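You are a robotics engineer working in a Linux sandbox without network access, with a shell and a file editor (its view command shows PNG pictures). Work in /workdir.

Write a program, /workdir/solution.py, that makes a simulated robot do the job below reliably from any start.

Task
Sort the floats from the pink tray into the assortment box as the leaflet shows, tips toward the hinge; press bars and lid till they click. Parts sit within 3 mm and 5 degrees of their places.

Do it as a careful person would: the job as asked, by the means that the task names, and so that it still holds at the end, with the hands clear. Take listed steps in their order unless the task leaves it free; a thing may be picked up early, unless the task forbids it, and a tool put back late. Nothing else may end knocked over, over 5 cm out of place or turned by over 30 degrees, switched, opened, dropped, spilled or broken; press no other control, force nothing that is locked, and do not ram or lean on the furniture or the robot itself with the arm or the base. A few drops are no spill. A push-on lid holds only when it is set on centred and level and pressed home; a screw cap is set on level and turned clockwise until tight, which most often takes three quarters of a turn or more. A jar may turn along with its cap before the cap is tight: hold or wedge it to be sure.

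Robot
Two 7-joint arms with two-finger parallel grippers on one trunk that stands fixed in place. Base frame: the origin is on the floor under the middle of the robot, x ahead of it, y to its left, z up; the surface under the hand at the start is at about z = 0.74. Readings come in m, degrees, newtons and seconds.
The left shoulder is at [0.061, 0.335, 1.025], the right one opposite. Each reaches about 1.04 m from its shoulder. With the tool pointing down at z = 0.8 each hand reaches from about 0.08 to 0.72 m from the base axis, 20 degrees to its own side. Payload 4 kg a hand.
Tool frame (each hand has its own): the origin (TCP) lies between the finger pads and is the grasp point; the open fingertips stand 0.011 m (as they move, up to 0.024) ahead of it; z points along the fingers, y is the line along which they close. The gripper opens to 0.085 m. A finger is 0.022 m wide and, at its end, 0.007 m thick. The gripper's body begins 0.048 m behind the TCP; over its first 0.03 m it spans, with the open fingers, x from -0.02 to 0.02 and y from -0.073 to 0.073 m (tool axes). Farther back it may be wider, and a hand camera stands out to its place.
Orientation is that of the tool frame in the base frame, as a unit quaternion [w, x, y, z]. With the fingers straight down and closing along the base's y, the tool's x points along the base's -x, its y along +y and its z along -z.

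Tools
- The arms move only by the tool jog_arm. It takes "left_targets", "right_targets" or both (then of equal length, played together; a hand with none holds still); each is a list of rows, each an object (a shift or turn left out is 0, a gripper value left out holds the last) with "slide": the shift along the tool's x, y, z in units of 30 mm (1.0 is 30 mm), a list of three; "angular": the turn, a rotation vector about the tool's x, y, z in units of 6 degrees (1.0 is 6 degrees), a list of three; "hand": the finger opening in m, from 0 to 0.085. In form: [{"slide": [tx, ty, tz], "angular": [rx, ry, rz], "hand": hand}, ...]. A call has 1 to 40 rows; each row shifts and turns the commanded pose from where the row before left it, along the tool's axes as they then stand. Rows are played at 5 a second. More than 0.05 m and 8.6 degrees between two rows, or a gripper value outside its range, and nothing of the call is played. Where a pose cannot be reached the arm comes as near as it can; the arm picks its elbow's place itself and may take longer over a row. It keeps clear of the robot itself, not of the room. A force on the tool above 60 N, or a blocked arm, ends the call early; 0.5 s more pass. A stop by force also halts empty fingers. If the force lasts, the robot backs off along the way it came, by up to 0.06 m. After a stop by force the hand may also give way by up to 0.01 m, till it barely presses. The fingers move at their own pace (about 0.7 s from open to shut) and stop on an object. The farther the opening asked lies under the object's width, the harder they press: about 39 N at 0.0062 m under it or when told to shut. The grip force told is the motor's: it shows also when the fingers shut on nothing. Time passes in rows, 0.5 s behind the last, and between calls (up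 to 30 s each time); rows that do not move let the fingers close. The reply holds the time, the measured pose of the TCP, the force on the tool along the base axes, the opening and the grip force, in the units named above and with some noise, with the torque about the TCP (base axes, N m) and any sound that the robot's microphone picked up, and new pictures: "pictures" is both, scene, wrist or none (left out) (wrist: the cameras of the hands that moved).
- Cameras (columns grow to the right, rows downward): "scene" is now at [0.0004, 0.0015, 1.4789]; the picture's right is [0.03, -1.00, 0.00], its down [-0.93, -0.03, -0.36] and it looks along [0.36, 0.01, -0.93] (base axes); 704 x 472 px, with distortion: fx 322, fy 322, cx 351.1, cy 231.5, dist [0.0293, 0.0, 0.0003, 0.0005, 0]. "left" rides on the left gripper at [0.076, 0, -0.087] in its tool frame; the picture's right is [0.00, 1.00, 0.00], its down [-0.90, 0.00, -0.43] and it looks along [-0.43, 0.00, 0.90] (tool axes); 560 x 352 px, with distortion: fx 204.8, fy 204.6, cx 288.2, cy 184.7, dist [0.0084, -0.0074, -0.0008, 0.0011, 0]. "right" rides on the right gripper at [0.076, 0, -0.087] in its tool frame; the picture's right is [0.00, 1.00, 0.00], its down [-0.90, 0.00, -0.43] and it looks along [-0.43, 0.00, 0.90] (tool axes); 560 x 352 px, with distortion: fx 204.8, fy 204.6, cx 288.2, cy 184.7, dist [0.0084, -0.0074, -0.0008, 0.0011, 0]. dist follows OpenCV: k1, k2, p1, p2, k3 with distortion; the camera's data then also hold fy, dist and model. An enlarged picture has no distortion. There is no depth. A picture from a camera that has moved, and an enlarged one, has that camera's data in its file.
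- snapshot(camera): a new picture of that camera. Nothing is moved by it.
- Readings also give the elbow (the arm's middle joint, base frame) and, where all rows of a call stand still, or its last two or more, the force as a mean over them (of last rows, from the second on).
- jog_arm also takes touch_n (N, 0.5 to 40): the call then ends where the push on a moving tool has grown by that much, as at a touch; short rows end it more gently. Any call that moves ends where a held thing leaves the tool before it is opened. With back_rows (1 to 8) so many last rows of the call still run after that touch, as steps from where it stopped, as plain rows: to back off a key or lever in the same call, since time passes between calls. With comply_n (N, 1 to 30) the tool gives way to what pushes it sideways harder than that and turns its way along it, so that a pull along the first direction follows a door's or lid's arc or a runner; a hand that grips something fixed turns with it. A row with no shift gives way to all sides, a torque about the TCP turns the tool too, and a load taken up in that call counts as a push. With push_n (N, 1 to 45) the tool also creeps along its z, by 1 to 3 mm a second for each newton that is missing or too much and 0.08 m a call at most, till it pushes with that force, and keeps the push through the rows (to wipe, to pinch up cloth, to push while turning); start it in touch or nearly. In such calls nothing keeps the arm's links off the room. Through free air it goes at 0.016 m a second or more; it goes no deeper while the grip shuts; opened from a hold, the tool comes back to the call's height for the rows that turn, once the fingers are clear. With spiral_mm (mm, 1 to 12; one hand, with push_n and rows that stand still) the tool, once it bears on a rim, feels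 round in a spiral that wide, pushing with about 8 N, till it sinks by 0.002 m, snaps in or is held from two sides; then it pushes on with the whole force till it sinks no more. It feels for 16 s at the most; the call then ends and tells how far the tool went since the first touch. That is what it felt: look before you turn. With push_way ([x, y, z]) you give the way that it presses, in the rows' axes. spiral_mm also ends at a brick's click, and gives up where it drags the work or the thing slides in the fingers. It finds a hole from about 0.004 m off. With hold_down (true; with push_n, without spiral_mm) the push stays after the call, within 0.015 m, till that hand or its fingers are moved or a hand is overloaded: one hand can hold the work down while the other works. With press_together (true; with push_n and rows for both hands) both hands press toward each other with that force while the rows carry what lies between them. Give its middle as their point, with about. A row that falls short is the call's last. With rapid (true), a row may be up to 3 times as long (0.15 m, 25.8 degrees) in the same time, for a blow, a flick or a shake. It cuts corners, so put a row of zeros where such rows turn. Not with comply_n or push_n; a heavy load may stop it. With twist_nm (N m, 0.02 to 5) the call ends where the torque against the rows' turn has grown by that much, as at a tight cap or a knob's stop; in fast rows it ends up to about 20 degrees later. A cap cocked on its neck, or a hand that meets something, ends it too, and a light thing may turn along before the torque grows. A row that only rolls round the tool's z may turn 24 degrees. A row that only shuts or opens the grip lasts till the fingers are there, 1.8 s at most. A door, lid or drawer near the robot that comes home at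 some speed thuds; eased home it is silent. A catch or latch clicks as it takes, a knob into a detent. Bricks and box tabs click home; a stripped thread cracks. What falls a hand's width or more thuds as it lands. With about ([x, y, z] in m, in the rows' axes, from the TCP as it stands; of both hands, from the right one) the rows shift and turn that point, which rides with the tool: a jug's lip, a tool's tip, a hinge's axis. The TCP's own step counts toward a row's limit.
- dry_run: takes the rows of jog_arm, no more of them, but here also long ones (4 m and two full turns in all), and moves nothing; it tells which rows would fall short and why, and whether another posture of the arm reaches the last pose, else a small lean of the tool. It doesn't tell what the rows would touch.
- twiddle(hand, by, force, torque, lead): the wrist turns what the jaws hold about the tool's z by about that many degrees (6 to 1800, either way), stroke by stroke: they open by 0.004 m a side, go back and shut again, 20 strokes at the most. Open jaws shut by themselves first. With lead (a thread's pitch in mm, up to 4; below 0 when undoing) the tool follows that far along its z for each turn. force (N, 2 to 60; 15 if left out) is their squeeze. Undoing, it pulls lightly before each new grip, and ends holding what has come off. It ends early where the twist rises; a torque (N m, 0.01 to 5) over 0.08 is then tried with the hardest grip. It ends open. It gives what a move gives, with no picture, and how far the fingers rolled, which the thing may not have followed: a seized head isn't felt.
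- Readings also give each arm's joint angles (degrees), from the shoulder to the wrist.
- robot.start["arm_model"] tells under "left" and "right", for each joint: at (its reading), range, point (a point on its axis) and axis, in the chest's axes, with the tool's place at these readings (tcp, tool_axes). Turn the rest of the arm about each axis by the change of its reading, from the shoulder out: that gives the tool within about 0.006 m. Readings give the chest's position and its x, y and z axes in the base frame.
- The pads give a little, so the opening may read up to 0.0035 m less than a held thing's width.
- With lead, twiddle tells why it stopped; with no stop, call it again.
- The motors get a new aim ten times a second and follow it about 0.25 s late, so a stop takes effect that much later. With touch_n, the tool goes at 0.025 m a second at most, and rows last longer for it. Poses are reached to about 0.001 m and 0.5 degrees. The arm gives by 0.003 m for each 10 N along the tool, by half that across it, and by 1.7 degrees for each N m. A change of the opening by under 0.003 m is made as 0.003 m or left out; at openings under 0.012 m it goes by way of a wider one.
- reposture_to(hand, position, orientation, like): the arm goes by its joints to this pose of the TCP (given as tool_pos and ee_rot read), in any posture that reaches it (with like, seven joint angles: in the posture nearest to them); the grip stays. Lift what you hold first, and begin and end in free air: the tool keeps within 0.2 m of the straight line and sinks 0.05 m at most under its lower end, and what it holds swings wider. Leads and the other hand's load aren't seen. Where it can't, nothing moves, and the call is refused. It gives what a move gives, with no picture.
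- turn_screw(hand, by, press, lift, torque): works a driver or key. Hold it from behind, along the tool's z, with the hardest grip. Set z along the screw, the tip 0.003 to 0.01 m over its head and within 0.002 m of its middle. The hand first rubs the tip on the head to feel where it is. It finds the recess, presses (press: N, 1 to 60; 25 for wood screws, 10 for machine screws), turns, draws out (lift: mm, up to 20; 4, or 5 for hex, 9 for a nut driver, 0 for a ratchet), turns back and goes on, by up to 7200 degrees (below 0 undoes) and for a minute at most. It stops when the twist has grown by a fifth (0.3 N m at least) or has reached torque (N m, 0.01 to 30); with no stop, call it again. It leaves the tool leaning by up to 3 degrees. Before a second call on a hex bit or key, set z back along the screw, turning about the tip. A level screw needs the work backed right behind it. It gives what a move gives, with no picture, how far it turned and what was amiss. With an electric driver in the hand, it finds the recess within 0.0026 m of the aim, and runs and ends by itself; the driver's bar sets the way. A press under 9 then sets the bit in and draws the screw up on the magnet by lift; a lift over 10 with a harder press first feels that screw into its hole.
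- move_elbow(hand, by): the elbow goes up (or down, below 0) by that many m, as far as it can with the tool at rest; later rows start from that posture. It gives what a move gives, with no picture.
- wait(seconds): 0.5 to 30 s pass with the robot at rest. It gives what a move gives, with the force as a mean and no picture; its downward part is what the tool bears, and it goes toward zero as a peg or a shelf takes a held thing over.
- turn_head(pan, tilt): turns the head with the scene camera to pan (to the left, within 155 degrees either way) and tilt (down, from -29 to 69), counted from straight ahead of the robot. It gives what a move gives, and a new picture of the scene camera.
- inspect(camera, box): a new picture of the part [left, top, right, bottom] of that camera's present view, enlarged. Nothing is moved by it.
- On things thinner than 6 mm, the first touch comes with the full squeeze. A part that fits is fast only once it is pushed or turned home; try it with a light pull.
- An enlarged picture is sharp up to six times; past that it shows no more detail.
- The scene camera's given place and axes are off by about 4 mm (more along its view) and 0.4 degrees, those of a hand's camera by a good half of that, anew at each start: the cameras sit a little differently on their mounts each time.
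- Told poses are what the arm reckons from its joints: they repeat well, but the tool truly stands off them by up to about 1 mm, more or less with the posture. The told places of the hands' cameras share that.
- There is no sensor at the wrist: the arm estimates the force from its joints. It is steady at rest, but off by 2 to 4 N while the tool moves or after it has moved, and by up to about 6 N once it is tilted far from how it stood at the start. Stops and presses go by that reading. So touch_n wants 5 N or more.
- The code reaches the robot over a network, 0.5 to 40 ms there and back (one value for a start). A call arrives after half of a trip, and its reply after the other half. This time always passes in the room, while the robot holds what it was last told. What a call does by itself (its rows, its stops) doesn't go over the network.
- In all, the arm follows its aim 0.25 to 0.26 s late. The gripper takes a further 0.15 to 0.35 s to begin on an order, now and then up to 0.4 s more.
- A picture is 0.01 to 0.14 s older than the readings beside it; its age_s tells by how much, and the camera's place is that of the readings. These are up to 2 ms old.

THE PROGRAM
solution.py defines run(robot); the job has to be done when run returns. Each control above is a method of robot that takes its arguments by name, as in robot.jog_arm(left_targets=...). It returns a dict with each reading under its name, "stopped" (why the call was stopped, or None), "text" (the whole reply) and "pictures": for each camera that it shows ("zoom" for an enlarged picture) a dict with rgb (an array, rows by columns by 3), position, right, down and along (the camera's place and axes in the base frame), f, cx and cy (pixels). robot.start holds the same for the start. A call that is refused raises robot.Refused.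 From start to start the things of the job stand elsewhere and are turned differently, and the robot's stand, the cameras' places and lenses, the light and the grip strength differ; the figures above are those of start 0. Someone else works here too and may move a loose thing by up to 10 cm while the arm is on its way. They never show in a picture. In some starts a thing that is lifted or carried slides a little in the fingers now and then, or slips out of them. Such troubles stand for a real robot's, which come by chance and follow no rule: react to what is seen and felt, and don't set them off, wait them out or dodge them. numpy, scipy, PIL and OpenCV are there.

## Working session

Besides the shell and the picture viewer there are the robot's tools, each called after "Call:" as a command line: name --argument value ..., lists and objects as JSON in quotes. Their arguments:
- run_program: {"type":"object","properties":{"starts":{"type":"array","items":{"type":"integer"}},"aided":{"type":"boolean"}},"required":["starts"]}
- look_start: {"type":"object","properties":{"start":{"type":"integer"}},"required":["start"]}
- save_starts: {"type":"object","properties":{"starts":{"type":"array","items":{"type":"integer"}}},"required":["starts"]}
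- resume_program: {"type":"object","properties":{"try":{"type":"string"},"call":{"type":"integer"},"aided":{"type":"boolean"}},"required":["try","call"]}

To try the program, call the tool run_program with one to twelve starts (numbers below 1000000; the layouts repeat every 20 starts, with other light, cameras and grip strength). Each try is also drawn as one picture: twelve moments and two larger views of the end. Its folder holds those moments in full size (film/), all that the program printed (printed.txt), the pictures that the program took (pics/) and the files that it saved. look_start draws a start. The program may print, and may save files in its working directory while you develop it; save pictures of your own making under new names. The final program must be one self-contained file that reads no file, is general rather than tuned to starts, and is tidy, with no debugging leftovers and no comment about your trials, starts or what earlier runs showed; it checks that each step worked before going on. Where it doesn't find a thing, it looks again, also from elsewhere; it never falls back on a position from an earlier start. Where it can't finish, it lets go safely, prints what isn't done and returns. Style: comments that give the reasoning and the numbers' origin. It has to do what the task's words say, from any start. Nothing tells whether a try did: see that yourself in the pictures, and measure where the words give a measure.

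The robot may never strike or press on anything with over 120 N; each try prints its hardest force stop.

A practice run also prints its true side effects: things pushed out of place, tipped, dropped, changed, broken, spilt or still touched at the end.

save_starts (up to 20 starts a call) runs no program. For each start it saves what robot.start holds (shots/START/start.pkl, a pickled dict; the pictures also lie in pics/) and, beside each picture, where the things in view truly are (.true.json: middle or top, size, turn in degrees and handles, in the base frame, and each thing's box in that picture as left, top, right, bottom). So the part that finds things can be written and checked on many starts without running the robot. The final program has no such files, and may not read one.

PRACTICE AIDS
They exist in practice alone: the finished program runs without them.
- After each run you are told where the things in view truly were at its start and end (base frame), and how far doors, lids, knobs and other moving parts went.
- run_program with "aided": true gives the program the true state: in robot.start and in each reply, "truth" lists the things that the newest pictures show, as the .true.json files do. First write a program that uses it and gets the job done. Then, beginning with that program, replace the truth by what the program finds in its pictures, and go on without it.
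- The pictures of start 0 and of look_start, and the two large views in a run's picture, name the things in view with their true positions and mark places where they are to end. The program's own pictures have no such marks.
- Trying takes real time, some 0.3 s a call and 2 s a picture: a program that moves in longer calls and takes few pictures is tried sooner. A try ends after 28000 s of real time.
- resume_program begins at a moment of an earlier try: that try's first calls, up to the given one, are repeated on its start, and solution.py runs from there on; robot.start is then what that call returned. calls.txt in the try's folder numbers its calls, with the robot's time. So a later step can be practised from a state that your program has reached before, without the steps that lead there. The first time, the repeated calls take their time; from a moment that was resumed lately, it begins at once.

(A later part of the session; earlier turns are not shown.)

```bash
cd /workdir && sed -n 295,322p src/60_job.py; cat src/50_arm.py
```

```text
                bench.loose.remove(rough)
                arm, length = self.arm_for(part, rough.pose.p), part.half[0] + 0.04
                # From its side its height and slope show; first from the side that turns the wrist less.
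                outward = heading(rough.pose.p - arm.pivots[0])
                across = outward + wrap(rough.pose.yaw + 90 - outward, 180) + 180 * doubts(rough)
                view = self.peer(arm, level(rough.pose.p, across), (0.045, length), 0.13)
                centre, half = rough.pose.at_height(TABLE).p, (length + 0.03,) * 2
                seen = bench.note((find_floats if part in FLOATS else find_blocks)(view, centre, half), centre, 0.025)
                if seen := [thing for thing in seen if thing.part.name == part.name]:
                    return arm, min(seen, key=lambda thing: norm(thing.pose.p - centre)), view
                bench.doubts.append(rough.pose.p)
        bench.misses[part.name] += 1
        raise Trouble(f"no loose {part.name} is to be seen")

    def pick(self, place):
        """Grips a loose part for this place where it lies; returns the arm, the sighting and the grasp."""
        bench = self.bench
        arm, thing, far = self.locate(place)
        part, grasp = thing.part, bench.plan_grasp(arm, thing)
        bench.doubts.append(thing.pose.p)
        if grasp is None:
            if not (part in FLOATS and bench.ground(thing.pose.p) == TRAY_FLOOR and self.clear_tray()):
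                self.drag(arm, thing)
            raise Trouble(f"there was no room to take the {part.name}")
        self.go(arm, (thing.pose @ grasp.tool).backed(HOVER), grasp.opening)
        bench.loose.remove(thing)
        # A second look tells that it is still there and, together with the first, how high it lies.
        near = arm.look(thing.pose(corners(part.half[0] + 0.012, 0.025, (-part.half[2], part.half[2]))))


# ---------------------------------------------------------------- arms

class Trouble(Exception):
    """A step went wrong in a way that a fresh look and another attempt may mend."""


ROW_SHIFT, ROW_TURN, WIDE = 0.03, 6, 0.085
HOVER = 0.035  # fingertips this far above a part on the table clear the box's rim
# The hand camera's nominal place in the tool frame.
MOUNT = Pose(np.array([75.75, 0, -87]) * MM, rot([-19.99, -19.99, 88.36]))


class Arm:
    """One arm: absolute moves on top of jog_arm's relative rows, reach tests and its camera."""

    def __init__(self, robot, side):
        self.robot, self.side, self.reply = robot, side, robot.start
        model = robot.start["arm_model"][side]
        chest = Pose(robot.start["chest position"], np.array(robot.start["chest axes"]).T)
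        self.zero, self.limits = np.array(model["at"]), np.array(model["range"])
        self.pivots, self.axes = chest(model["point"]), np.array(model["axis"]) @ chest.R.T
        self.home = chest @ Pose(model["tcp"], np.array(model["tool_axes"]).T)
        self.lens = View(robot.start["pictures"][side])
        self.mount, self.gains, self.heard, self.stuck = MOUNT, np.ones(3), "", False
        self.aim = self.pose  # the commanded pose, from which rows count
        # The part in the fingers, and its pose in the tool frame: as last measured, and as it was taken.
        self.part = self.held = self.taken = None
        # Parked out to its side, the arm is clear of the scene camera's view and of the other arm. Nearer to
        # the shoulder the upper arm would stand upright, where it is free to swivel into odd postures.
        self.sign = 1 if side == "left" else -1
        self.parking = level((0.4, self.sign * 0.55, 1.06), -self.sign * 120) @ Pose(R=DOWN)

    def read(self, name):
        return np.array(self.reply[f"{self.side}_{name}"], float)

    @property
    def pose(self):
        return Pose(self.read("tool_pos"), Rotation.from_quat(np.roll(self.read("ee_rot"), -1)).as_matrix())

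    @property
    def joints(self):
        return self.read("joint angles")

    @property
    def width(self):
        return float(self.read("width"))

    @property
    def clicked(self):
        return "click" in self.heard or "snap" in self.heard

    def forward(self, joints):
        """Tool pose and Jacobian at these joint readings."""
        link, pivots, axes = Pose(), [], []
        for pivot, axis, turn in zip(self.pivots, self.axes, joints - self.zero):
            pivots.append(link(pivot))
            axes.append(link.R @ axis)
            R = rot(axis * turn)
            link = link @ Pose(pivot - R @ pivot, R)
        tool = link @ self.home
        return tool, np.vstack([np.cross(axes, tool.p - np.array(pivots)).T, np.array(axes).T])

    def posture(self, pose):
        """Joint angles that reach pose with the elbow straight up (third joint at 0), or None."""
        wrist = pose(self.home.inv()(self.pivots[5]))
        joints = np.array([heading(wrist - self.pivots[0]) * self.axes[0, 2], 40, 0, 80, 0, 60, 0.])
        tool, jacobian = self.forward(joints)
        turn = tool.R.T @ pose.R
        joints[6] = heading([turn[0, 0] + turn[1, 1], turn[1, 0] - turn[0, 1]]) * (jacobian[3:, 6] @ tool.R[:, 2])
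        for _ in range(30):
            tool, jacobian = self.forward(joints)
            error = np.r_[pose.p - tool.p, np.radians(rotvec(pose.R @ tool.R.T))]
            if np.abs(error).max() < 0.5 * MM:
                return wrap(joints)
            jacobian[:, 2] = 0
            step = np.degrees(np.linalg.solve(jacobian.T @ jacobian + 1e-4 * np.eye(7), jacobian.T @ error))
            joints += step * min(1, 25 / np.abs(step).max())
        return None

    def reaches(self, *poses):
        """Whether all poses leave the joints 2 degrees to spare.

        The last joint is left out: a small swing of the elbow bridges the 10 degrees it lacks of a turn.
        """
        low, high = self.limits[:6].T
        return all(joints is not None and np.all((low + 2 < joints[:6]) & (joints[:6] < high - 2))
                   for joints in map(self.posture, poses))

    def spin_to(self, start, goal):
        """The turn about the fingers (seen from above) from start to goal that keeps the last joint off its stops."""
        turn = goal.R @ start.R.T
        short = heading([turn[0, 0] + turn[1, 1], turn[1, 0] - turn[0, 1]])
        here, there = self.posture(start), self.posture(goal)
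        if there is None:
            return short
        here = self.joints if here is None else here
        now = self.joints[6] + wrap(here[6] - self.joints[6])
        swing = (there[0] - here[0]) * self.axes[0, 2]
        sign = -np.sign(self.axes[6] @ self.home.R[:, 2])

        def cost(spin):
            guess = now + sign * (spin - swing)
            return max(abs(guess + wrap(there[6] - guess)), 182) + abs(spin) / 1000

        return min((short, short - 360, short + 360), key=cost)

    @staticmethod
    def line(start, goal, step=0.04, spin=0):
        """Poses on the way from start to goal, at most step and 7.5 degrees apart (a row allows 8.6)."""
        rest = rotvec(goal.R @ rot(spin * Z) @ start.R.T)
        count = int(max(norm(goal.p - start.p) / step, (abs(spin) + norm(rest)) / 7.5)) + 1
        return [Pose(start.p + t * (goal.p - start.p), rot(t * rest) @ start.R @ rot(-t * spin * Z))
                for t in np.linspace(0, 1, count + 1)[1:]]

    def rebase(self):
        """Counts further rows from the measured pose. A turn within the arm's own accuracy is ignored."""
        turned = norm(rotvec(self.aim.R.T @ self.pose.R)) > 0.7
        self.aim = self.pose if turned else Pose(self.pose.p, self.aim.R)

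    def jog(self, rows, **options):
        """Plays rows; returns whether a touch ended them. Any other stop, or a lost load, is trouble."""
        self.reply = self.robot.jog_arm(**{f"{self.side}_targets": rows}, **options)
        self.heard += str(self.reply.get("heard") or "")
        for row in rows:
            slide, angular = (np.array(row.get(key, 0 * X)) for key in ("slide", "angular"))
            self.aim = self.aim @ Pose(slide * ROW_SHIFT, rot(angular * ROW_TURN))
        if self.reply["stopped"] or norm(self.pose.p - self.aim.p) > 5 * MM:
            self.rebase()
        if self.part and self.width < self.part.squeeze + 0.7 * MM:
            part, self.part = self.part, None
            raise Trouble(f"the {part.name} has slipped from the fingers")
        if self.reply["stopped"] and "touch_n" not in options:
            raise Trouble(f"the {self.side} arm was stopped: {self.reply['stopped']}")
        return bool(self.reply["stopped"])

    def follow(self, poses, opening=None, **options):
        """Plays the poses as rows; opening is one value or one for each."""
        for first in range(0, len(poses), 40):
            if first and len(self.line(self.aim, poses[first], 0.044)) > 1:
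                self.settle(poses[first - 1])
            way = [self.aim] + poses[first:first + 40]
            steps = [a.inv() @ b for a, b in zip(way, way[1:])]
            rows = [{"slide": (s.p / ROW_SHIFT).tolist(), "angular": (rotvec(s.R) / ROW_TURN).tolist()} for s in steps]
            if opening is not None:
                for row, value in zip(rows, np.broadcast_to(opening, len(poses))[first:]):
                    row["hand"] = float(value)
            if self.jog(rows, **options):
                return True
        return False

    def settle(self, goal):
        """Lets the arm come to rest at goal, and then makes up for what is missing, as after a push."""
        for attempt in range(3):
            if norm(self.pose.p - goal.p) > 1.5 * MM:
                if attempt:
                    self.rebase()
                self.follow(self.line(self.aim, goal) + [goal])
        if norm(self.pose.p - goal.p) > 3 * MM:
            self.stuck = True
            raise Trouble(f"the {self.side} arm does not reach {goal.p.round(2)}")

    def trim(self, goal):
        """Aims finely over goal. Sticking joints jump when they let go, so only half the miss is added."""
        for _ in range(2):
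            miss = (self.pose.p - goal.p) * (1, 1, 0)
            if norm(miss) > 0.45 * MM:
                self.aim = self.aim.moved(miss / 2)
                self.follow([goal.at_height(self.aim.p[2])] * 2)

    def move(self, goal, step=0.04):
        self.follow(self.line(self.aim, goal, step))
        self.settle(goal)

    def feel(self, goal, step=2 * MM, force=6):
        """Moves toward goal until something is touched. Short rows keep the late stop gentle."""
        way = unit(goal.p - self.aim.p + 1e-9)
        touched = self.follow(self.line(self.aim, goal, step), touch_n=force)
        self.aim = self.aim.moved(way * ((self.pose.p - self.aim.p) @ way))  # such a call ends a little short
        return touched

    def straighten(self):
        """Raises the elbow, which drifts sideways as the hand turns. A twisted arm starts afresh from parking."""
        if abs(self.joints[2]) > 30:
            with suppress(self.robot.Refused):
                self.reply = self.robot.move_elbow(hand=self.side, by=0.2)
        if abs(self.joints[2]) > 70 or self.stuck:
            self.stuck, clear = False, self.aim.backed(0.05)
            self.follow(self.line(self.aim, clear) + self.line(clear, clear.at_height(self.parking.p[2])))
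            with suppress(self.robot.Refused):
                self.reply = self.robot.reposture_to(
                    hand=self.side, position=self.parking.p.tolist(), like=self.posture(self.parking).tolist(),
                    orientation=np.roll(Rotation.from_matrix(self.parking.R).as_quat(), 1).tolist())
            self.aim = self.pose

    def grip(self, opening):
        self.jog([{"hand": float(opening)}])

    def take(self, part, pose):
        """Shuts the fingers on the part at pose; they draw it to their middle, and their gap must fit it."""
        self.grip(part.squeeze)
        self.jog([{}])
        if not max(part.squeeze + MM, 2 * part.half[1] - 4 * MM) < self.width < 2 * part.half[1] + 5 * MM:
            raise Trouble(f"the fingers have not caught the {part.name}")
        self.part, self.heard = part, ""
        self.held = self.taken = self.pose.inv() @ pose
        self.held.p[1] = 0

    def let_go(self):
        """Opens just enough to free the load, so that the fingers stay off its neighbours, and draws back."""
        gap, self.part = (2 if self.part in FLOATS else 4) * MM, None
        self.grip(min(self.width + gap, WIDE))
        self.move(self.aim.backed(HOVER), 8 * MM)

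    def look(self, points):
        """An enlarged picture of the points by this hand's camera; its tool is the tool's pose then."""
        window = self.lens.window(points, self.pose @ self.mount)
        view = View(self.robot.inspect(camera=self.side, box=window)["pictures"]["zoom"], self.gains)
        # The picture's axes are told more finely than the tool's quaternion.
        view.tool = Pose(self.pose.p, view.pose.R @ MOUNT.R.T)
        view.pose = view.tool @ self.mount
        return view

    def calibrate(self):
        """How well the wide open pads' outline (22 mm wide, 11 mm ahead) fits, and the camera's mount by it."""
        view = self.look(self.pose(corners(0.014, 0.056, (-0.03, 0.014))))
        edges = joined([segment(np.array(a) * MM + y * Y, np.array(b) * MM + y * Y, outward, 0.5 * MM)
                        for y in (-self.width / 2, self.width / 2)
                        for a, b, outward in (((-11, 0, -24), (-11, 0, 8), -X), ((-8, 0, 11), (8, 0, 11), Z))])
        seen, [share] = fit_outline([view], view.tool, lambda *_: [(edges, darkness)],
                                    (3, 3, 3, 0.3, 0.3, 0.3), (5, 3, 1.5, 0.7, 0.4))
        return share, seen.inv() @ view.pose
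```

```bash
cd /workdir && cat src/55_grasp.py
```

```text
# ---------------------------------------------------------------- the hand's shape, and grasps

def fingertip(opening):
    """How far the fingertips stand ahead of the TCP; they swing back as they open."""
    return np.interp(opening, (0.025, 0.04, 0.06, 0.075, 0.085), (0.024, 0.0224, 0.019, 0.015, 0.011))


def pointing_at(spot, opening=0):
    """The tool pose that has its fingertips on spot, fingers against spot's z."""
    return spot @ Pose(fingertip(opening) * Z, DOWN)


def clearance(tool, opening, points, load=None):
    """The least gaps from the points to the fingers (with the load's corners, if given) and to the rest.

    Each block (x from, to, |y| from, to, z of its front; mm) reaches back without end, so a pose that is
    clear can also be approached along the fingers.
    """
    w, tip = opening / 2 / MM, fingertip(opening) / MM
    fingers = [(-11, 11, w, w + 7.5, tip), (-7.5, 7.5, w, w + 13.5, tip - 7)]
    if load is not None:
        (x0, _, _), (x1, y1, z1) = load.min(0) / MM, load.max(0) / MM
        fingers.append((x0, x1, -99, max(y1, w + 7.5), z1))
    body = [(-19, 19, -99, w + 26, tip - 40), (-19, 19, -99, min(w + 45, 73), -35), (-20, 20, -99, 68, -50),
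            (-42, 42, -99, 42, -75), (-56, 102, -99, 18, -76), (-45, 82, -99, 48, -132)]
    x, y, z = tool.inv()(points).T / MM
    y = np.abs(y)
    return [min(np.max([x0 - x, x - x1, y0 - y, y - y1, z - z1], 0).min(initial=99)
                for x0, x1, y0, y1, z1 in blocks) * MM for blocks in (fingers, body)]


# tool is the tool's pose in the part's frame. A grasp that isn't firm serves only to move a part into the open.
Grasp = namedtuple("Grasp", "tool opening firm cost")
SNUG = 1.5 * MM  # the least gap between a pad and the part on the way down


@cache
def grasps(part):
    """Ways to take the part, cheapest first: the upright ones at its best hold, with room beside the pads."""
    (_, side, height), found = part.half, []
    for (rank, (along, turn)), roll, pitch, gap in product(enumerate(part.holds), (0, 6, -6, 14, -14, 24, -24),
                                                           (0, 12, -12, 28, -28, 45, -45), (6 * MM, 3 * MM, SNUG)):
        axes = Pose(along * MM * X, rot(part.tilt * Y) @ rot(roll * X) @ rot(pitch * Y) @ rot(turn * Z) @ DOWN)
        # Leaning lowers a corner of a fingertip, which has to stay above what the part lies on.
        dip = np.abs(np.sin(np.radians([roll, pitch]))) @ (side + SNUG + 7 * MM, 10 * MM)
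        depth = min(part.bite - height, height - 0.5 * MM - dip)
        firm = pitch == 0 and abs(roll) <= 6 if part in FLOATS else roll == 0 and abs(pitch) <= 12
        if depth > 2 * MM - height:
            cost = rank + abs(roll) / 2 + abs(pitch) / 3 + 0.6 * (6 - gap / MM) + 15 * (not firm)
            found.append(Grasp(axes.backed(fingertip(2 * side) - depth), 2 * (side + gap), firm, cost))
    return sorted(found, key=lambda grasp: grasp.cost)


# ---------------------------------------------------------------- what is where

class Bench:
    """All that has been seen on the table."""

    def __init__(self):
        self.box = self.tray = self.board = None
        self.lid_open, self.shaken = True, False
        self.tall, self.loose, self.done = [], [], []
        self.vacated = []  # parts as they lay before they were taken: free spots with room for the hand
        self.snags = []  # where the fingertips were when a grasp failed
        self.doubts = []  # where a part seemed to lie that then could not be taken
        self.misses = Counter()  # how often each kind was searched for in vain

    @property
    def todo(self):
        return [place for place in PLACES if place not in self.done]

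    def note_box(self, pose):
        """Pressing shifts the box by up to 3 mm. Anything more was a push, which may have thrown the floats."""
        rim = corners(*BOX_HALF)
        if any(place in CRADLES for place in self.done):
            self.shaken |= norm(pose(rim) - self.box(rim)).max() > 4 * MM
        self.box = pose

    def fixtures(self):
        """Points of the box, its lid and the parts in place."""
        if self.box is None:
            return np.zeros((0, 3))
        placed = [place.pose(place.part.surface) for place in self.done]
        return self.box(np.concatenate([BOX_POINTS] + [LID_POINTS] * self.lid_open + placed))

    def obstacles(self, but=None):
        loose = [thing.pose(thing.part.surface) for thing in self.loose if thing is not but]
        tray = [self.tray(wall(corners(*TRAY_HALF - inset), [0])) for inset in (0, 8 * MM) if self.tray]
        board = [self.board(wall(corners(*BOARD_HALF), [0]))] if self.board else []
        return np.concatenate([self.fixtures()] + self.tall + loose + tray + board)

    def ground(self, point):
        """The height of what lies under point."""
        floors = (self.box, BOX_HALF, FLOOR), (self.tray, TRAY_HALF, TRAY_FLOOR), (self.board, BOARD_HALF, BOARD_TOP)
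        return next((z for frame, half, z in floors if frame and within(frame, half, point)), TABLE)

    def sure(self, part):
        """The score from which a sighting counts. It is lowered when the whole table showed no better one."""
        return part.sure * (1 - 0.08 * min(self.misses[part.name], 3))

    def is_loose(self, thing):
        """Whether a sighting is more than a label, or a part in place that was fitted at a wrong height."""
        placed = [spine(part, self.box @ pose) for part, pose in self.done if part.name == thing.part.name]
        if thing.part not in FLOATS:
            return overlap(thing, placed, 0.025) < 0.6
        on_label = overlap(thing, self.box(LABEL_SPINES), 7 * MM) > 0.5
        return overlap(thing, placed, 6 * MM) < 0.6 and (thing.score > 0.72 or not on_label)

    def note(self, things, centre, radius):
        """Takes in fresh sightings, which replace all older ones within radius; returns the loose ones."""
        def among(thing, others):
            return any(thing.part.name == part.name and norm(thing.pose.p - pose.p) < 0.011 for part, pose, _ in others)

        fresh = []
        for thing in sorted(things, key=lambda thing: -thing.score):
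            if thing.score > self.sure(thing.part) and self.is_loose(thing) and not among(thing, fresh):
                fresh.append(thing)
        self.loose = fresh + [old for old in self.loose if self.is_loose(old)
                              and norm((old.pose.p - centre)[:2]) > radius and not among(old, fresh)]
        return fresh

    def cradle_of(self, thing):
        """The open place between whose ribs a float already lies the right way round, or None."""
        for place in self.todo:
            seat = self.box @ place.pose
            if (place in CRADLES and place.part is thing.part and within(seat, (0.02, 4 * MM), thing.pose.p)
                    and abs(wrap(thing.pose.yaw - seat.yaw)) < 25):
                return place
        return None

    def plan_grasp(self, arm, thing, shift=0 * X, limit=60):
        """The cheapest grasp within reach that costs less than limit, or None. Grazing a neighbour costs."""
        pose, points, cheapest = thing.pose.moved(shift), self.obstacles(but=thing), None
        points = points[norm(points - pose.p) < 0.2 + thing.part.half[0] / 2]
        for grasp in grasps(thing.part):
            if grasp.cost >= limit:
                break
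            tool, swept = pose @ grasp.tool, corners(0.011, grasp.opening / 2, [fingertip(grasp.opening)])
            fingers, body = clearance(tool, grasp.opening, points, swept)
            failed = sum(norm(tool(fingertip(0) * Z) - snag) < 0.012 for snag in self.snags)
            cost = grasp.cost + 8 * max(0, 1 - fingers / MM) + 15 * failed
            if cost < limit and fingers > -3 * MM and body > 4 * MM and arm.reaches(tool, tool.backed(HOVER)):
                cheapest, limit = grasp._replace(cost=cost), cost
        return cheapest

    def plan_drag(self, arm, thing):
        """Where to set the shut fingertips on a hemmed-in part, and the least shift that frees it; or None."""
        part, pose, points = thing.part, thing.pose, self.obstacles(but=thing)
        heights = pose(part.surface)[:, 2]
        beside = points[(points[:, 2] > heights.min()) & (points[:, 2] < heights.max() + 0.012)]

        def met(shift):
            return np.all(np.abs(pose.moved(shift).inv()(beside)[:, :2]) < part.half[:2] - 3 * MM, axis=1).sum()

        for distance, turn in product((0.012, 0.025, 0.05, 0.08, 0.11, 0.15), (90, -90, 0, 180, 5, -5, 175, -175)):
            shift = distance * rot((pose.yaw + turn) * Z)[:, 0]
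            way = np.linspace(0 * X, shift, 25)
            # The tray stands close to the table's front edge.
            overhangs = (pose.p + shift)[0] < min(pose.p[0], (self.tray or self.box).p[0] - TRAY_HALF[0] + 0.015)
            if overhangs or max(map(met, way)) > met(0 * X) + 1 or not self.plan_grasp(arm, thing, shift, 20):
                continue
            spots = (0,) if abs(turn) == 90 else (0, 0.4, -0.4, 0.8, -0.8)
            for lean, along, spin in product((0, 15, -15, 30, -30), spots, (90, -90, 0, 180)):
                tool = pointing_at(level(pose(part.half * (along, 0, 1)), pose.yaw).turned(lean * X).turned(spin * Z))
                if (all(min(clearance(tool.moved(step + 7 * MM * Z), 0, points)) > MM for step in way[::6])
                        and arm.reaches(tool.backed(HOVER), tool.moved(shift))):
                    return tool, shift
        return None

    def plan_rest(self, arm):
        """Where to lay the held part down: the roomiest level spot that one of its sort was taken from."""
        part, points = arm.part, self.obstacles()
        spots = [(level(old.pose.p + (part.half - old.part.half) * Z, old.pose.yaw + turn).turned(-part.tilt * Y),
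                  abs(old.pose.R[2, 0] - np.sin(np.radians(old.part.tilt))))
                 for old in self.vacated if type(old.part) is type(part) for turn in (0, 180)]
        # Failing that, the bare table beyond the board on the right.
        spare = level((self.box.p[0], self.box.p[1] - 0.48, TABLE + part.half[2]), 0)

        def cost(option):
            spot, slope = option
            tool = spot @ arm.taken.inv()
            room = min(0.01, *clearance(tool, arm.width, points, arm.taken(part.surface)))
            return 2 * (not arm.reaches(tool)) - 100 * room + 5 * slope + abs(wrap(tool.yaw - arm.pose.yaw)) / 1000

        return min(spots + [(spare, 0.15)], key=cost)[0]

    def plan_seat(self, arm, place):
        """The held part's pose in the box: the way round that keeps the hand clear and shows it the labels."""
        def cost(seat):
            tool = self.box @ seat @ arm.held.inv()
            cramped = min(clearance(tool, arm.width + 4 * MM, self.fixtures())) < 0
            return norm((tool @ MOUNT).p - self.box(-0.04 * Y)) + cramped + 2 * (not arm.reaches(tool))

        # A float that rests tilted comes to lie ahead of where it is let go, by about 0.1 mm a degree.
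        aim = place.pose @ Pose(-0.1 * MM * place.part.tilt * X)
        return min((aim.turned(turn * Z) for turn in place.part.turns), key=cost)
```

```bash
cd /workdir && cat br.sh && X="seen" ./br.sh 028_start11 | cut -c1-210 | head -120
```

```text
#!/bin/bash
# brief log
grep -nE "FORCED|Trying|grasp|dragplan|hand_over|put_back|^  load|^== |fit pick|seen \+ .*divider\*" runs/$1/log.txt | grep -v "${X:-^$}" | sed 's/np.float64//; s/  */ /g; s/ d (.*) err/ err/; s/Trying again/!/; s/#[0-9]* real.*//' | awk '/fit pick/{k++; if(k%2)next} {print}' | cut -c1-${W:-125} | sed -n "${2:-1},${3:-999}p"
56:== install 0 long divider 
66: grasp ('(30.0 0.0 25.5|180.0 0.0 0.0)', 15, True, 0.0)
70: fit pick long divider (372.4 -95.0 761.9|0.3 0.0 179.9) 0.98 err [0.4 0. 0.9] -0
78:FORCED DROP long divider [102.5 -0.7 86.7]
79:!: forced drop.
80:== install 0 long divider 
124: grasp None
126: dragplan ('(364.5 -55.2 767.5|128.1 -126.4 -0.0)', array([-80. , -1.1, 0. ]))
136:!: there was no room to take the long divider.
137:== install 0 long divider 
161: grasp ('(56.0 0.0 22.8|180.0 0.0 0.0)', 39, True, 4.0)
165: fit pick long divider* (287.7 -56.4 742.0|0.1 -2.0 -179.4) 0.84 err [-0.3 -0.4 1. ] -0
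173: - hand_over 
175: load (-56.1 -0.4 21.8|179.9 0.6 0.1) change (0.1 0.4 -0.0|0.0 -0.0 0.2)
195:FORCED DROP long divider [ 7.1 -0. 119. ]
196:!: forced drop.
197:== install 0 long divider 
244: grasp ('(74.0 0.0 22.8|180.0 0.0 0.0)', 39, True, 8.0)
248: fit pick long divider* (348.5 102.0 764.1|12.2 -0.5 146.5) 0.78 err [-0.5 0. 0.1] -0
256: - hand_over 
258: load (-74.6 0.1 23.8|180.0 -0.1 -0.2) change (-0.7 -0.1 -0.1|0.0 -0.1 0.1)
270:!: the left arm was stopped: stopped in row 1 (right hand): the held thing left the tool; the commanded pose is now the m
271:== install 0 long divider 
275:!: the long divider has slipped from the fingers.
276:== install 0 long divider 
376:== install 0 long divider 
473:== install 0 long divider 
570:== install 0 long divider 
692:== install 0 long divider 
819:== install 0 long divider 
943:== install 0 long divider 
```

```bash
cd /workdir && cat src/40_parts.py
```

```text
# ---------------------------------------------------------------- the parts
# Sizes are measured on the parts. Each frame sits in the part's middle, x along it, z up.
# A part's holds are (place along it in mm, turn of the hand about z), best first; its bite is how far
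# the fingertips reach below its top; its squeeze is the opening asked for to hold it.

Thing = namedtuple("Thing", "part pose score")
PLAY = 0.2, 0.3, 0.1, 0.5, 1  # a held part's spread for fitting, apart from the slide along its length


def best(things):
    return max(things, key=lambda thing: thing.score)


def spine(part, pose):
    return pose(np.linspace(-1, 1, 41)[:, None] * part.half * X)


def overlap(thing, spines, reach):
    """The share of the thing's length that lies within reach of any of the spines, seen from above."""
    gaps = spine(thing.part, thing.pose)[:, None] - np.reshape(spines, (-1, 3))
    return np.mean(norm(gaps[..., :2]).min(1, initial=1) < reach)


class Block:
    """A cuboid part. One that stands the right way up has a twin, fallen, for when it lies on its side."""

    tilt, turns, sure = 0, (0, 180), 0.5

    def __init__(self, name, size, bite, holds, upright=True):
        self.name, self.half, self.bite = name, np.array(size) / 2 * MM, bite * MM
        self.holds = [(sign * along, turn) for along in holds for sign, turn in ((1, 0), (-1, 180))]
        self.surface = wall(corners(*self.half[:2]), (0, self.half[2]))
        # A strip lying flat offers only its thin edges: it is pinched lightly, and from as far down as can be.
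        self.flat = size[2] < 5
        self.squeeze = self.flat * (size[1] - 3.5) * MM
        # A fallen part is taken well off its middle, which leaves room for the other hand.
        spots = [sign * along for along in (38, 56, 74) if along < size[0] / 2 for sign in (1, -1)]
        self.fallen = upright and type(self)(name, (size[0], size[2], size[1]), 8, spots, False)

    def silhouette(self, eye):
        """The outer outline seen from eye, without the edges that point at it."""
        edges, axes, half = [], np.eye(3), self.half
        for (a, b, c), i, j in product(((0, 1, 2), (1, 0, 2), (2, 0, 1)), (-1, 1), (-1, 1)):
            middle = i * half[b] * axes[b] + j * half[c] * axes[c]
            if (i * eye[b] > half[b]) != (j * eye[c] > half[c]) and abs(unit(eye - middle)[a]) < 0.9:
                edges.append(segment(middle - half[a] * axes[a], middle + half[a] * axes[a], i * axes[b] + j * axes[c]))
        return joined(edges)

    def outlines(self, measure, whole, eye, reach):
        """Sides and ends of its whole outline, or just of its top: a shaded face can't be told from a shadow."""
        edges = self.silhouette(eye) if whole else rectangle(self.half[2] * Z, *self.half[:2])
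        lengthwise = np.abs(edges.along[:, 0]) > 0.5
        return [(edges[lengthwise], measure), (edges[~lengthwise], measure)]

    def fit(self, views, guess, spread):
        reaches = [reach for reach in (12, 6, 3, 1.5, 0.8) if reach <= 2 * max(spread[:3])]
        fits = [fit_outline(views, guess, partial(self.outlines, *style), spread, reaches) for style in self.styles]
        return best(Thing(self, pose, self.rate(*shares)) for pose, shares in fits)


class Divider(Block):
    """A blue strip, notched in the middle to cross the other one."""

    styles = (blueness, True), (bright_blueness, False)

    def rate(self, sides, ends):
        return (3 * sides + ends) / 4

    def fit_held(self, view, expected):
        return self.fit([view], expected, (6, *PLAY))

    def find(self, view, centre, half):
        """Looks for blue streaks about as long as this divider, standing or lying."""
        plan = Plan(view, centre + 0.015 * Z, half, MM)
        mask = cv2.dilate(np.uint8(plan.maps["blue"] > 0.5), plan.disc(7 * MM))  # bridges the notch
        for points in plan.contours(mask, 100):
            axis = np.linalg.eigh(np.cov(points.T))[1][:, -1]
            if abs(np.ptp(points @ axis) / (2 * self.half[0]) - 1.08) < 0.15:
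                rough = level((points.max(0) + points.min(0)) / 2, heading(axis))
                standing = self.fit([view], rough.moved(4 * MM * Z), (6, 6, 3, 0.1, 0.7, 3))
                lying = self.fallen.fit([view], rough.moved(-8 * MM * Z), (6, 6, 6, 4, 2, 3))
                yield best([standing, lying])

    def top_side(self, view, pose):
        """Which way along y a fallen divider's top lies: only the long one has its notch there."""
        blue = blueness(view.sample(pose([[(0, side * y * MM, 0) for y in range(5, 12)] for side in (1, -1)])))
        return 1 if (blue[0].mean() < blue[1].mean()) == (self.name == LONG.name) else -1


class Bar(Block):
    """A white keeper bar with a 5.5 mm hole right through it near each end."""

    styles = (brightness, True), (sameness, True), (brightness, False)
    sure = 0.65
    holes = np.array([(-44, 0, 6), (44, 0, 6)]) * MM

    def outlines(self, measure, whole, eye, reach):
        rims = [(hole(centre, 2.75 * MM), brightness) for centre in self.holes if self.fallen and reach < 2]
        return super().outlines(measure, whole, eye, reach) + rims

    def rate(self, sides, ends, *holes):
        """Other white strips have such sides, but no such ends. It counts as fallen if few holes' edges show."""
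        return np.sqrt(sides * (ends + 2 * np.mean(holes or 0.5)) / 3)

    def fit_held(self, view, expected):
        """Over the white posts only its holes tell how far it has slid, and they need a close guess."""
        return best(self.fit([view], expected @ Pose(slide * MM * X), (1.5, *PLAY)) for slide in range(-10, 11, 2))

    def find(self, view, centre, half):
        """Looks for bright things wider than the box's thin rims and narrower than tub or leaflet."""
        plan = Plan(view, centre + 0.012 * Z, half, 1.5 * MM)
        grey = cv2.morphologyEx(plan.rgb.min(-1), cv2.MORPH_OPEN, plan.disc(7 * MM))
        ground = cv2.morphologyEx(grey, cv2.MORPH_OPEN, plan.disc(45 * MM))
        plan.maps["bar"] = ramp(grey - ground, 20, 60) * plan.maps["white"]
        pattern = [(x * MM, y * MM, "bar", weight) for y, weight in ((0, 1), (-3, 1), (3, 1), (-15, -0.7), (15, -0.7))
                   for x in (0, -12, 12, -24, 24, -36, 36, -42, 42, -47, 47)]
        pattern += [(s * x * MM, y * MM, "bar", -0.7) for x in (52, 56, 60, 66) for s in (-1, 1) for y in (-3, 0, 3)]
        for rough in plan.match(pattern, np.arange(0, 180, 3), 0.65, 0.02):
            bar = self.fit([view], rough, (6, 4, 4, 3, 4, 4))
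            yield best([bar, self.fallen.fit([view], bar.pose, (1, 1, 1, 1, 1, 1))])

    def top_side(self, view, pose):
        return 1


class Float:
    """A kind of float: a turned body with coloured bands; its x points to the tip."""

    turns, sure, flat = (0,), 0.58, False

    def __init__(self, name, profile, bands, belly, tilt):
        s, r = np.array(profile, float).T
        self.name, self.belly, self.tilt = name, belly * MM, tilt
        self.radius, self.half = r.max() * MM, np.array([s[-1], r.max(), r.max()]) * MM
        # Held by the belly, a little below its widest line, with the pads set back from posts and bars.
        # 3 mm of squeeze give about 20 N.
        self.holds = [(belly - back, turn) for back in (1.5, 5, 8) for turn in (180, 0)]
        self.bite, self.squeeze = self.radius + 3.5 * MM, 2 * self.radius - 3 * MM
        run = np.r_[0, np.cumsum(np.hypot(np.diff(s), np.diff(r)))]
        s, r = (np.interp(np.arange(0.4, run[-1], 0.9), run, a) for a in (s, r))
        self.s, self.r = s * MM, r * MM
        self.normal = unit(np.c_[-np.gradient(r), np.gradient(s)])
        self.colour = np.array([next(c for end, c in bands if v < end) for v in s])
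        self.surface = np.concatenate([np.outer(self.s, X)[::4] + np.outer(self.r, way)[::4] for way in (-Y, Z, Y)])

    def skin(self, eye):
        """Points on the side that faces eye and just beyond its outline, with their colours and signs."""
        sight = unit(eye)
        facing = unit(sight * (0, 1, 1))
        cosine = -self.normal[:, 0] * sight[0] / (self.normal[:, 1] * (facing @ sight))
        limb, points, names, signs = np.arccos(np.clip(cosine, -1, 1)), [], [], []
        for share, lift, sign in ((0.3, 0, 1), (1, -0.6 * MM, 1), (1, 0.7 * MM, -1), (1, 1.8 * MM, -0.5)):
            keep = np.abs(cosine) < 1 if share == 1 else cosine < 0.7
            for angle in (share * limb[:, None], -share * limb[:, None]):
                radial = np.cos(angle) * facing + np.sin(angle) * np.cross(X, facing)
                s, r = (np.c_[self.s, self.r] + lift * self.normal).T
                points.append((s[:, None] * X + r[:, None] * radial)[keep])
                names.append(self.colour[keep])
                signs.append(np.full(keep.sum(), sign))
        return np.concatenate(points), np.concatenate(names), np.concatenate(signs)

    def likeness(self, view, poses):
        """For each pose, how well the colours fit inside the outline and end at it: 1 at best."""
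        points, names, signs = self.skin(poses[0].inv()(view.pose.p))
        maps = colours(view.sample(np.array([pose(points) for pose in poses])))
        # White and black also occur round a float, in the box and in shadows, so they count inside only.
        signs = np.where(np.isin(names, ("white", "black")), np.maximum(signs, 0), signs)
        # Sunlight bleaches its back; up to a third of it may be excused for that.
        inside = (signs > 0).sum()
        excused = np.minimum(maps["glare"] @ ((signs > 0) & (names != "white")), inside / 3)
        return sum(maps[name] @ (signs * (names == name)) for name in set(names)) / (inside - excused)

    def fit(self, views, guess, spread):
        """Climbs from guess to the best likeness; spread as in fit_outline, but rolling changes nothing."""
        spread, random = np.multiply(spread, (1, 1, 1, 0, 1, 1)), np.random.default_rng(0)
        mean, scatter = np.zeros(6), np.eye(6)
        for _ in range(9):
            trials = np.r_[[mean], random.multivariate_normal(mean, scatter, 70)]
            poses = [nudged(guess, trial * spread) for trial in trials]
            scores = np.mean([self.likeness(view, poses) for view in views], 0)
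            elite = trials[np.argsort(scores - 0.004 * (trials ** 2).sum(1))[-12:]]
            scatter = 0.7 * (elite - mean).T @ (elite - mean) / len(elite) + 0.15 * scatter
            mean = elite.mean(0)
        return Thing(self, nudged(guess, mean * spread), scores.max())

    def fit_held(self, view, expected):
        return self.fit([view], expected, (3, *PLAY))

    def lying(self, place, floor):
        """Its pose at rest on a floor of that height: on the belly, the tip a little raised."""
        belly = level(place(self.belly * X), place.yaw).at_height(floor + self.radius)
        return belly.turned(-self.tilt * Y) @ Pose(-self.belly * X)

    def spot(self, plan):
        order = sorted(range(1, len(self.s) - 1, 3), key=lambda k: abs(self.s[k] - self.belly - 6 * MM))
        pattern = [(self.s[k], side * (share * self.r[k] + out), self.colour[k], weight)
                   for share, out, weight in ((0.55, 0, 1), (1.2, 2.5 * MM, -0.5)) for k in order for side in (-1, 1)
                   if weight > 0 or self.colour[k] in ("red", "yellow")]
        return plan.match(pattern, np.arange(0, 360, 6), 0.42, 0.012, 12)


# Profile as (place, radius) and bands as (end, colour) in mm; then the belly's place and the tilt at rest.
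FLOATS = [
    Float("wooden float", [(-32.6, 0), (-31.5, 2.3), (-29, 3.7), (-22.5, 5.1), (-2.5, 7.3), (2.5, 7.6), (6.5, 7.3),
                           (10, 6), (13, 4.2), (15.3, 1.6), (31.6, 1.6), (32.6, 0)],
          [(-1, "tan"), (5.8, "yellow"), (17.5, "red"), (22.3, "yellow"), (99, "red")], 2.5, 4),
    Float("pink float", [(-32, 0), (-31, 2.3), (-27, 4.3), (-22, 5.6), (-18.5, 6.2), (7, 6.2), (11, 5.4), (14, 3.8),
                         (15.8, 1.6), (31, 1.6), (32, 0)],
          [(-18.7, "black"), (18.2, "red"), (22.2, "yellow"), (99, "red")], -4, 0),
    Float("lime float", [(-25.6, 0), (-24.5, 2.2), (-20, 4.6), (-15, 6), (-10, 6.6), (-5, 6.7), (0, 6.2), (5, 4.9),
                         (8.5, 3), (10, 1.6), (24.6, 1.5), (25.6, 0)],
          [(-15, "white"), (10, "yellow"), (12.7, "white"), (18.7, "yellow"), (99, "red")], -6, 4),
    Float("orange float", [(-23.2, 0), (-22, 1.8), (-16, 5), (-11, 7), (-6, 8.2), (-2.5, 8.5), (2, 7.8), (6, 5.6),
                           (9, 1.6), (22.2, 1.6), (23.2, 0)],
          [(11.2, "red"), (14.5, "yellow"), (99, "red")], -2.5, 7),
]
# A divider is held beside its notch, with one end just beyond the camera, where it shows as a single edge.
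# A bar is held no deeper than lets the fingertips pass over the floats.
LONG = Divider("long divider", (229, 3, 27), 12, (30, 60))
SHORT = Divider("short divider", (169, 3, 27), 12, (-16, 44))
BAR = Bar("keeper bar", (100, 12, 12), 6.7, (0, -15, 15, -30, 30))


def find_floats(view, centre, half):
    """The floats round centre. Of two fits that share much of their length only the better one counts."""
    plan, found = Plan(view, centre + 0.01 * Z, half, MM), []
    fits = [kind.fit([view], kind.lying(place, centre[2] + 3 * MM), (2, 1.5, 0, 0, 0, 4))
            for kind in FLOATS for place in kind.spot(plan)]
    for thing in sorted(fits, key=lambda fit: -fit.score):
        if all(overlap(thing, spine(other.part, other.pose), 5 * MM) < 0.35 for other in found):
            found.append(thing)
    return found


def find_blocks(view, centre, half):
    return [thing for part in (LONG, SHORT, BAR) for thing in part.find(view, centre, half)]
```

```bash
cd /workdir && sed -n 249,285p runs/028_start11/log.txt | cut -c1-230; for s in 0 2; do echo "#### $s"; X="== \|seen" ./br.sh 028_start$s ; done
```

```text
   jog#111 r 15 {'touch_n': 6} t220 [290.9 140.6 797.8] y147 w39.2 g1 F [0.3 1.7 1.8] j [ 36  52 -39  64] stopped in row 15 (right hand): touch 
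   jog#112 r 1  t221 [290.9 140.3 799.5] y147 w39.2 g0 F [0.5 1.7 1.5] j [ 36  51 -39  64]  
   jog#113 r 1  t222 [290.9 140.3 799.6] y147 w30.0 g0 F [0.5 1.7 1.4] j [ 36  51 -39  64]  
   jog#114 r 6 {'touch_n': 6} t223 [291.  140.7 798.6] y147 w30.5 g0 F [0.6 1.5 2.1] j [ 36  52 -39  64] stopped in row 4 (right hand): touch 
   jog#115 r 1  t224 [290.9 140.7 798.9] y147 w26.7 g19 F [-0.2  0.4  3.7] j [ 36  52 -39  64]  
   jog#116 r 1  t225 [291.  140.8 798.9] y147 w26.7 g19 F [-0.2  0.9  4.8] j [ 36  52 -39  64]  
   jog#117 r 5  t227 [291.3 140.4 833.3] y147 w26.7 g19 F [-0.1  1.9  0.6] j [ 35  49 -41  65]  
 - hand_over  #117 real 277
  view v029_measure_load
  load (-74.6 0.1 23.8|180.0 -0.1 -0.2) change (-0.7 -0.1 -0.1|0.0 -0.1 0.1)
   elbow [53.3, 42.0, -8.6, 88.0, -4.2, 49.9, 89.9] [0.2911, 0.1404, 0.8331] 228.8
   jog#120 r 1  t230 [293.9 138.3 854.8] y147 w26.7 g18 F [0.1 0.6 1.4] j [52 40 -8 89]  
   jog#121 r 40  t238 [ 337.2 -145.8  863.9] y-120 w26.7 g18 F [1.3 1.6 0.1] j [ 24  27  32 -50]  
   jog#122 r 12  t241 [ 347.6 -216.5  866.4] y-180 w26.7 g18 F [ 0.  -0.7 -0.8] j [ 10  36  42 -96]  
   jog#123 r 2  t242 [ 347.6 -216.4  866.6] y-180 w26.7 g18 F [ 0.  -0.7 -0.7] j [ 10  36  42 -96]  
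   jog#124 r 2  t243 [ 346.9 -216.3  866.7] y-180 w26.7 g18 F [ 0.6 -0.9 -0.5] j [ 10  36  42 -96]  
   jog#125 l 24  t248 [ 446.9 -146.8  903.9] y-1 w22.7 g0 F [-0.7 -2.2  0. ] j [ 23  38 -15  20]  
   jog#126 l 2  t249 [ 447.  -146.6  904. ] y-1 w22.7 g0 F [-0.6 -2.3  0. ] j [ 23  38 -15  20]  
   jog#127 l 2  t250 [ 449.9 -146.8  902.5] y-1 w22.7 g0 F [-0.4 -0.7  0.8] j [ 23  39 -14  20]  
   jog#128 l 13 {'touch_n': 6} t253 [ 450.  -181.8  867.7] y-0 w22.7 g0 F [-1.8 -1.3 -1.5] j [ 26  45 -16  22]  
   jog#129 l 1  t254 [ 449.9 -181.6  867.6] y-1 w2.7 g36 F [-1.  -1.5 -1.4] j [ 26  45 -16  22] stopped in row 1 (right hand): the held thing left the tool; the commanded pose is now the measured one 
Trying again: the left arm was stopped: stopped in row 1 (right hand): the held thing left the tool; the commanded pose is now the measured one.
== install 0 long divider #129 real 317
 - check_box 0 long divider #129 real 317
   elbow [0.8, 32.7, 28.4, 133.0, -61.9, 66.1, -101.4] [0.3468, -0.2165, 0.8672] 255.5
   jog#131 r 40  t264 [ 395.7 -500.  1030.4] y76 w24.0 g0 F [-0.4  1.  -0.5] j [-28  13   3 110]  
Trying again: the long divider has slipped from the fingers.
== install 0 long divider #131 real 329
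 - check_box 0 long divider #131 real 329
   jog#132 r 9  t266 [ 403.9 -549.7 1058.9] y120 w24.0 g0 F [0.5 1.9 1. ] j [-33  14  -1 152]  
   jog#133 r 2  t267 [ 403.9 -549.7 1059.1] y120 w24.0 g0 F [0.5 1.9 1.1] j [-33  14  -1 152]  
   jog#134 r 2  t268 [ 400.7 -549.6 1060.3] y120 w24.0 g0 F [0.5 1.6 0.9] j [-34  13  -1 152]  
   jog#135 l 32  t275 [422.5 154.7 874.6] y-179 w2.7 g36 F [-0.4 -2.3  1.8] j [  8  27 -24 138]  
   jog#136 l 2  t276 [422.4 154.6 874.6] y-179 w2.7 g35 F [-0.4 -2.3  1.7] j [  8  27 -24 138]  
   jog#137 l 2  t277 [418.7 154.8 872.8] y-179 w2.7 g36 F [-1.1 -2.4  2.4] j [  8  27 -23 137]  
  view v030_view_box
  fit_box box (370.5 95.2 742.8|0.0 0.0 -88.4) 0.00 err [-35.5 -13.8 -14.2] 8
#### 0
65: grasp ('(30.0 0.0 25.5|180.0 0.0 0.0)', 15, True, 0.0)
69: fit pick long divider (422.8 -94.6 762.9|0.0 -0.0 180.0) 1.00 err [0.8 0.4 1.9] -0
77:FORCED DROP long divider [118.8 4.4 86.6]
78:!: forced drop.
121: grasp ('(38.0 0.0 22.8|180.0 0.0 0.0)', 39, True, 0.0)
125: fit pick long divider* (385.9 -65.2 767.7|5.8 14.0 -133.4) 1.00 err [ 0.9 -0.2 0.7] 0
133: - hand_over 
135: load (-37.8 -0.2 22.9|179.9 0.7 0.2) change (0.2 0.2 -0.2|0.0 0.1 -0.8)
160:FORCED DROP long divider [-30.4 -0. 85.1]
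161:!: forced drop.
185: grasp ('(30.0 0.0 25.5|180.0 0.0 0.0)', 15, True, 0.0)
189: fit pick long divider (378.8 99.6 772.8|6.4 -6.0 90.8) 0.97 err [-0.2 0.6 0.8] -0
199: load (-29.0 -0.0 26.6|-179.7 -0.2 -0.1) change (0.3 0.0 -0.0|-0.0 0.0 -0.3)
225: grasp ('(-16.0 0.0 25.5|180.0 0.0 0.0)', 15, True, 0.0)
229: fit pick short divider (423.8 -135.2 762.4|-0.4 0.0 -179.9) 1.00 err [ 0.8 -0.2 1.4] 0
238:FORCED DROP short divider [115.8 35.6 103.7]
239:!: forced drop.
289: grasp None
291: dragplan ('(382.0 -59.9 768.2|127.4 -127.1 -0.0)', array([-25. , -0.1, 0. ]))
299:!: there was no room to take the short divider.
326: grasp ('(74.0 0.0 22.8|180.0 0.0 0.0)', 39, True, (17.4))
330: fit pick short divider* (358.7 -57.8 743.8|-0.1 -0.7 -179.9) 0.91 err [-0.3 1.2 2.8] 0
338: - hand_over 
340: load (-73.8 0.0 20.0|179.8 0.1 1.0) change (0.2 -0.0 0.2|-0.0 0.6 -0.5)
361:FORCED DROP short divider [ -0.1 5.3 115.6]
362:!: forced drop.
394: grasp ('(38.0 0.0 22.8|180.0 0.0 0.0)', 39, True, 0.0)
399: fit pick short divider* (418.7 87.9 750.7|0.2 1.2 -86.8) 1.00 err [0.7 0.9 0.7] 0
407: - hand_over 
409: load (-36.9 -0.0 21.7|-179.9 -0.5 1.7) change (1.1 0.0 -0.4|-0.0 -1.2 -0.7)
433: load (15.0 0.1 24.9|179.8 -0.0 1.2) change (-0.8 -0.1 0.2|0.0 0.7 0.0)
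468: - put_back 
476:!: the short divider does not go down into its place.
502: grasp ('(-16.0 0.0 25.5|180.0 0.0 0.0)', 15, True, 0.0)
507: fit pick short divider (423.8 -95.4 762.4|0.3 -0.0 179.7) 1.00 err [0.8 0.6 0.4] -0
521: load (15.3 0.0 26.0|179.9 0.1 0.3) change (-0.2 -0.0 -0.0|0.0 -0.0 -0.5)
546: - put_back 
582:!: the short divider does not go back into its rack.
592: load (15.6 0.2 26.1|179.9 0.1 -0.1) change (0.3 -0.1 -0.1|0.0 -0.3 0.0)
620: - put_back 
643:!: the short divider does not go down into its place.
664: grasp ('(-16.0 0.0 25.5|180.0 0.0 0.0)', 15, True, 0.0)
668: fit pick short divider (422.9 -96.8 763.6|0.3 -0.0 179.6) 0.84 err [0.9 0.2 2.6] -0
679: load (15.8 0.1 24.6|179.8 0.2 -0.7) change (0.1 -0.1 -0.3|0.0 -0.8 0.1)
708: - put_back 
733:!: the short divider does not go back into its rack.
741: load (15.9 0.2 24.7|179.8 0.2 -0.8) change (0.1 -0.1 -0.1|0.0 -0.0 -0.0)
770: - put_back 
801:!: the short divider does not go back into its rack.
809: load (15.9 0.2 24.7|179.8 0.2 -0.7) change (0.0 0.1 -0.0|-0.0 0.0 0.0)
837: - put_back 
862:!: the short divider does not go back into its rack.
870: load (16.1 0.2 24.8|179.8 0.2 -0.5) change (0.3 -0.1 -0.0|0.0 0.1 -0.0)
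901: - put_back 
932:!: the short divider does not go back into its rack.
940: load (16.2 0.2 24.9|179.8 0.2 -0.3) change (0.1 -0.0 -0.1|-0.0 0.1 0.0)
968: - put_back 
999:!: the short divider does not go back into its rack.
1007: load (16.2 0.2 24.9|179.8 0.1 -0.2) change (0.0 0.0 -0.1|-0.0 0.1 0.0)
1047: - put_back 
1073:!: the short divider does not go back into its rack.
1075: - put_back 
1104:!: the short divider does not go back into its rack.
1105: - put_back 
1131:!: the short divider does not go back into its rack.
1132: - put_back 
1164:!: the short divider does not go back into its rack.
1165: - put_back 
1196:!: the short divider does not go back into its rack.
1197: - put_back 
1227:!: the short divider does not go back into its rack.
1228: - put_back 
1261:!: the short divider does not go back into its rack.
1262: - put_back 
1291:!: the short divider does not go back into its rack.
1292: - put_back 
1325:!: the short divider does not go back into its rack.
1326: - put_back 
1357:!: the short divider does not go back into its rack.
1358: - put_back 
1385:!: the short divider does not go back into its rack.
#### 2
52: grasp ('(30.0 0.0 25.5|180.0 0.0 0.0)', 15, True, 0.0)
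56: fit pick long divider (471.7 -94.0 761.9|-0.3 -0.0 -179.8) 1.00 err [-0.3 1. 0.9] 0
65:FORCED DROP long divider [ -48.9 -172.5 86.1]
66:!: forced drop.
106: grasp ('(38.0 0.0 22.8|180.0 0.0 0.0)', 39, True, 0.0)
112: fit pick long divider* (472.2 -71.3 753.6|-7.7 0.4 151.5) 0.96 err [-0.8 0.7 -0.4] 1
121:!: the fingers have not caught the long divider.
166: grasp ('(-38.0 -0.0 22.8|0.0 180.0 0.0)', 39, True, (1.0))
170: fit pick long divider* (473.6 -68.8 754.3|-8.6 -4.2 151.7) 0.95 err [-0.4 0.2 0.3] -0
175: - hand_over 
177: load (-36.9 -0.1 15.7|-0.2 180.0 -0.1) change (0.1 -0.1 -0.3|-0.0 -0.1 0.1)
194:FORCED DROP long divider [-24. -0.7 140.1]
195:!: forced drop.
217: grasp ('(-38.0 -0.0 22.8|0.0 180.0 0.0)', 39, True, (1.0))
222: fit pick long divider* (477.5 130.3 757.6|5.1 1.6 -141.6) 0.93 err [-0.5 0.3 0.6] 0
227:!: the long divider has slipped from the fingers.
247: grasp ('(-38.0 -0.0 22.8|0.0 180.0 0.0)', 39, True, (1.0))
251: fit pick long divider* (476.4 131.2 757.4|6.2 -1.1 -141.6) 0.98 err [-0.6 1.2 0.4] 0
258: - hand_over 
260: load (-38.0 0.1 17.5|0.4 180.0 -0.9) change (-0.3 0.1 -0.1|0.0 0.1 0.4)
282: load (-29.2 0.0 26.1|179.8 -0.1 0.3) change (0.3 -0.0 -0.0|-0.0 0.1 0.4)
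302: grasp ('(-16.0 0.0 25.5|180.0 0.0 0.0)', 15, True, (0.0))
306: fit pick short divider (470.6 -136.7 761.5|0.2 0.0 -179.9) 0.95 err [-0.4 0.3 0.5] 0
315:FORCED DROP short divider [ -6.8 -59.6 86.4]
316:!: forced drop.
344: grasp ('(74.0 0.0 22.8|180.0 0.0 0.0)', 30, True, (10.8))
348: fit pick short divider* (481.3 51.7 752.9|1.3 -12.3 -172.8) 0.94 err [-0.7 0.7 -0.1] -0
356: - hand_over 
358: load (-75.5 0.0 22.7|-179.9 -0.1 -1.4) change (-1.3 0.0 -0.3|0.0 0.7 -0.3)
360:!: the short divider has slipped from the fingers.
383: grasp ('(38.0 0.0 22.8|180.0 0.0 0.0)', 30, True, (12.8))
387: fit pick short divider* (472.6 51.3 752.7|1.4 -11.2 -170.8) 0.98 err [-0.4 0.3 0.7] -0
395: - hand_over 
397: load (-37.9 0.3 22.2|-180.0 1.4 1.9) change (0.8 -0.3 -0.4|-0.0 -1.2 0.9)
421:FORCED DROP short divider [ 0. 5.6 114.9]
422:!: forced drop.
445: grasp ('(38.0 0.0 22.8|180.0 0.0 0.0)', 30, True, (5.4))
449: fit pick short divider* (439.3 139.5 749.5|0.5 -1.1 -163.8) 0.98 err [-0.7 0.5 -0.5] 0
457: - hand_over 
459: load (-37.7 0.2 23.2|180.0 -0.2 -0.5) change (-0.8 -0.2 -0.1|-0.0 -0.5 -0.1)
463:!: the short divider has slipped from the fingers.
488: grasp ('(38.0 0.0 22.8|180.0 0.0 0.0)', 33, True, (1.8))
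492: fit pick short divider* (445.9 141.8 750.3|-0.4 -1.0 -165.2) 0.94 err [-1.1 0.8 0.3] -0
500: - hand_over 
502: load (-38.6 -0.2 22.9|179.9 0.4 -1.2) change (-0.6 0.2 -0.5|-0.0 -0.5 -0.5)
513:!: the left arm was stopped: stopped in row 1 (right hand): the held thing left the tool; the commanded pose is now the m
518:!: the short divider has slipped from the fingers.
703:!: the right arm was stopped: stopped in row 1 (left hand): the held thing left the tool; the commanded pose is now the m
741: grasp ('(38.0 0.0 22.8|180.0 0.0 0.0)', 39, True, (0.0))
745: fit pick short divider* (328.6 599.8 741.6|0.3 -0.8 -153.8) 1.00 err [-0.4 -0.2 0.6] 0
753: - hand_over 
755: load (-37.1 0.3 22.6|179.8 -0.7 -1.0) change (0.0 -0.3 -0.5|0.0 -0.7 0.3)
758:!: the short divider has slipped from the fingers.
```

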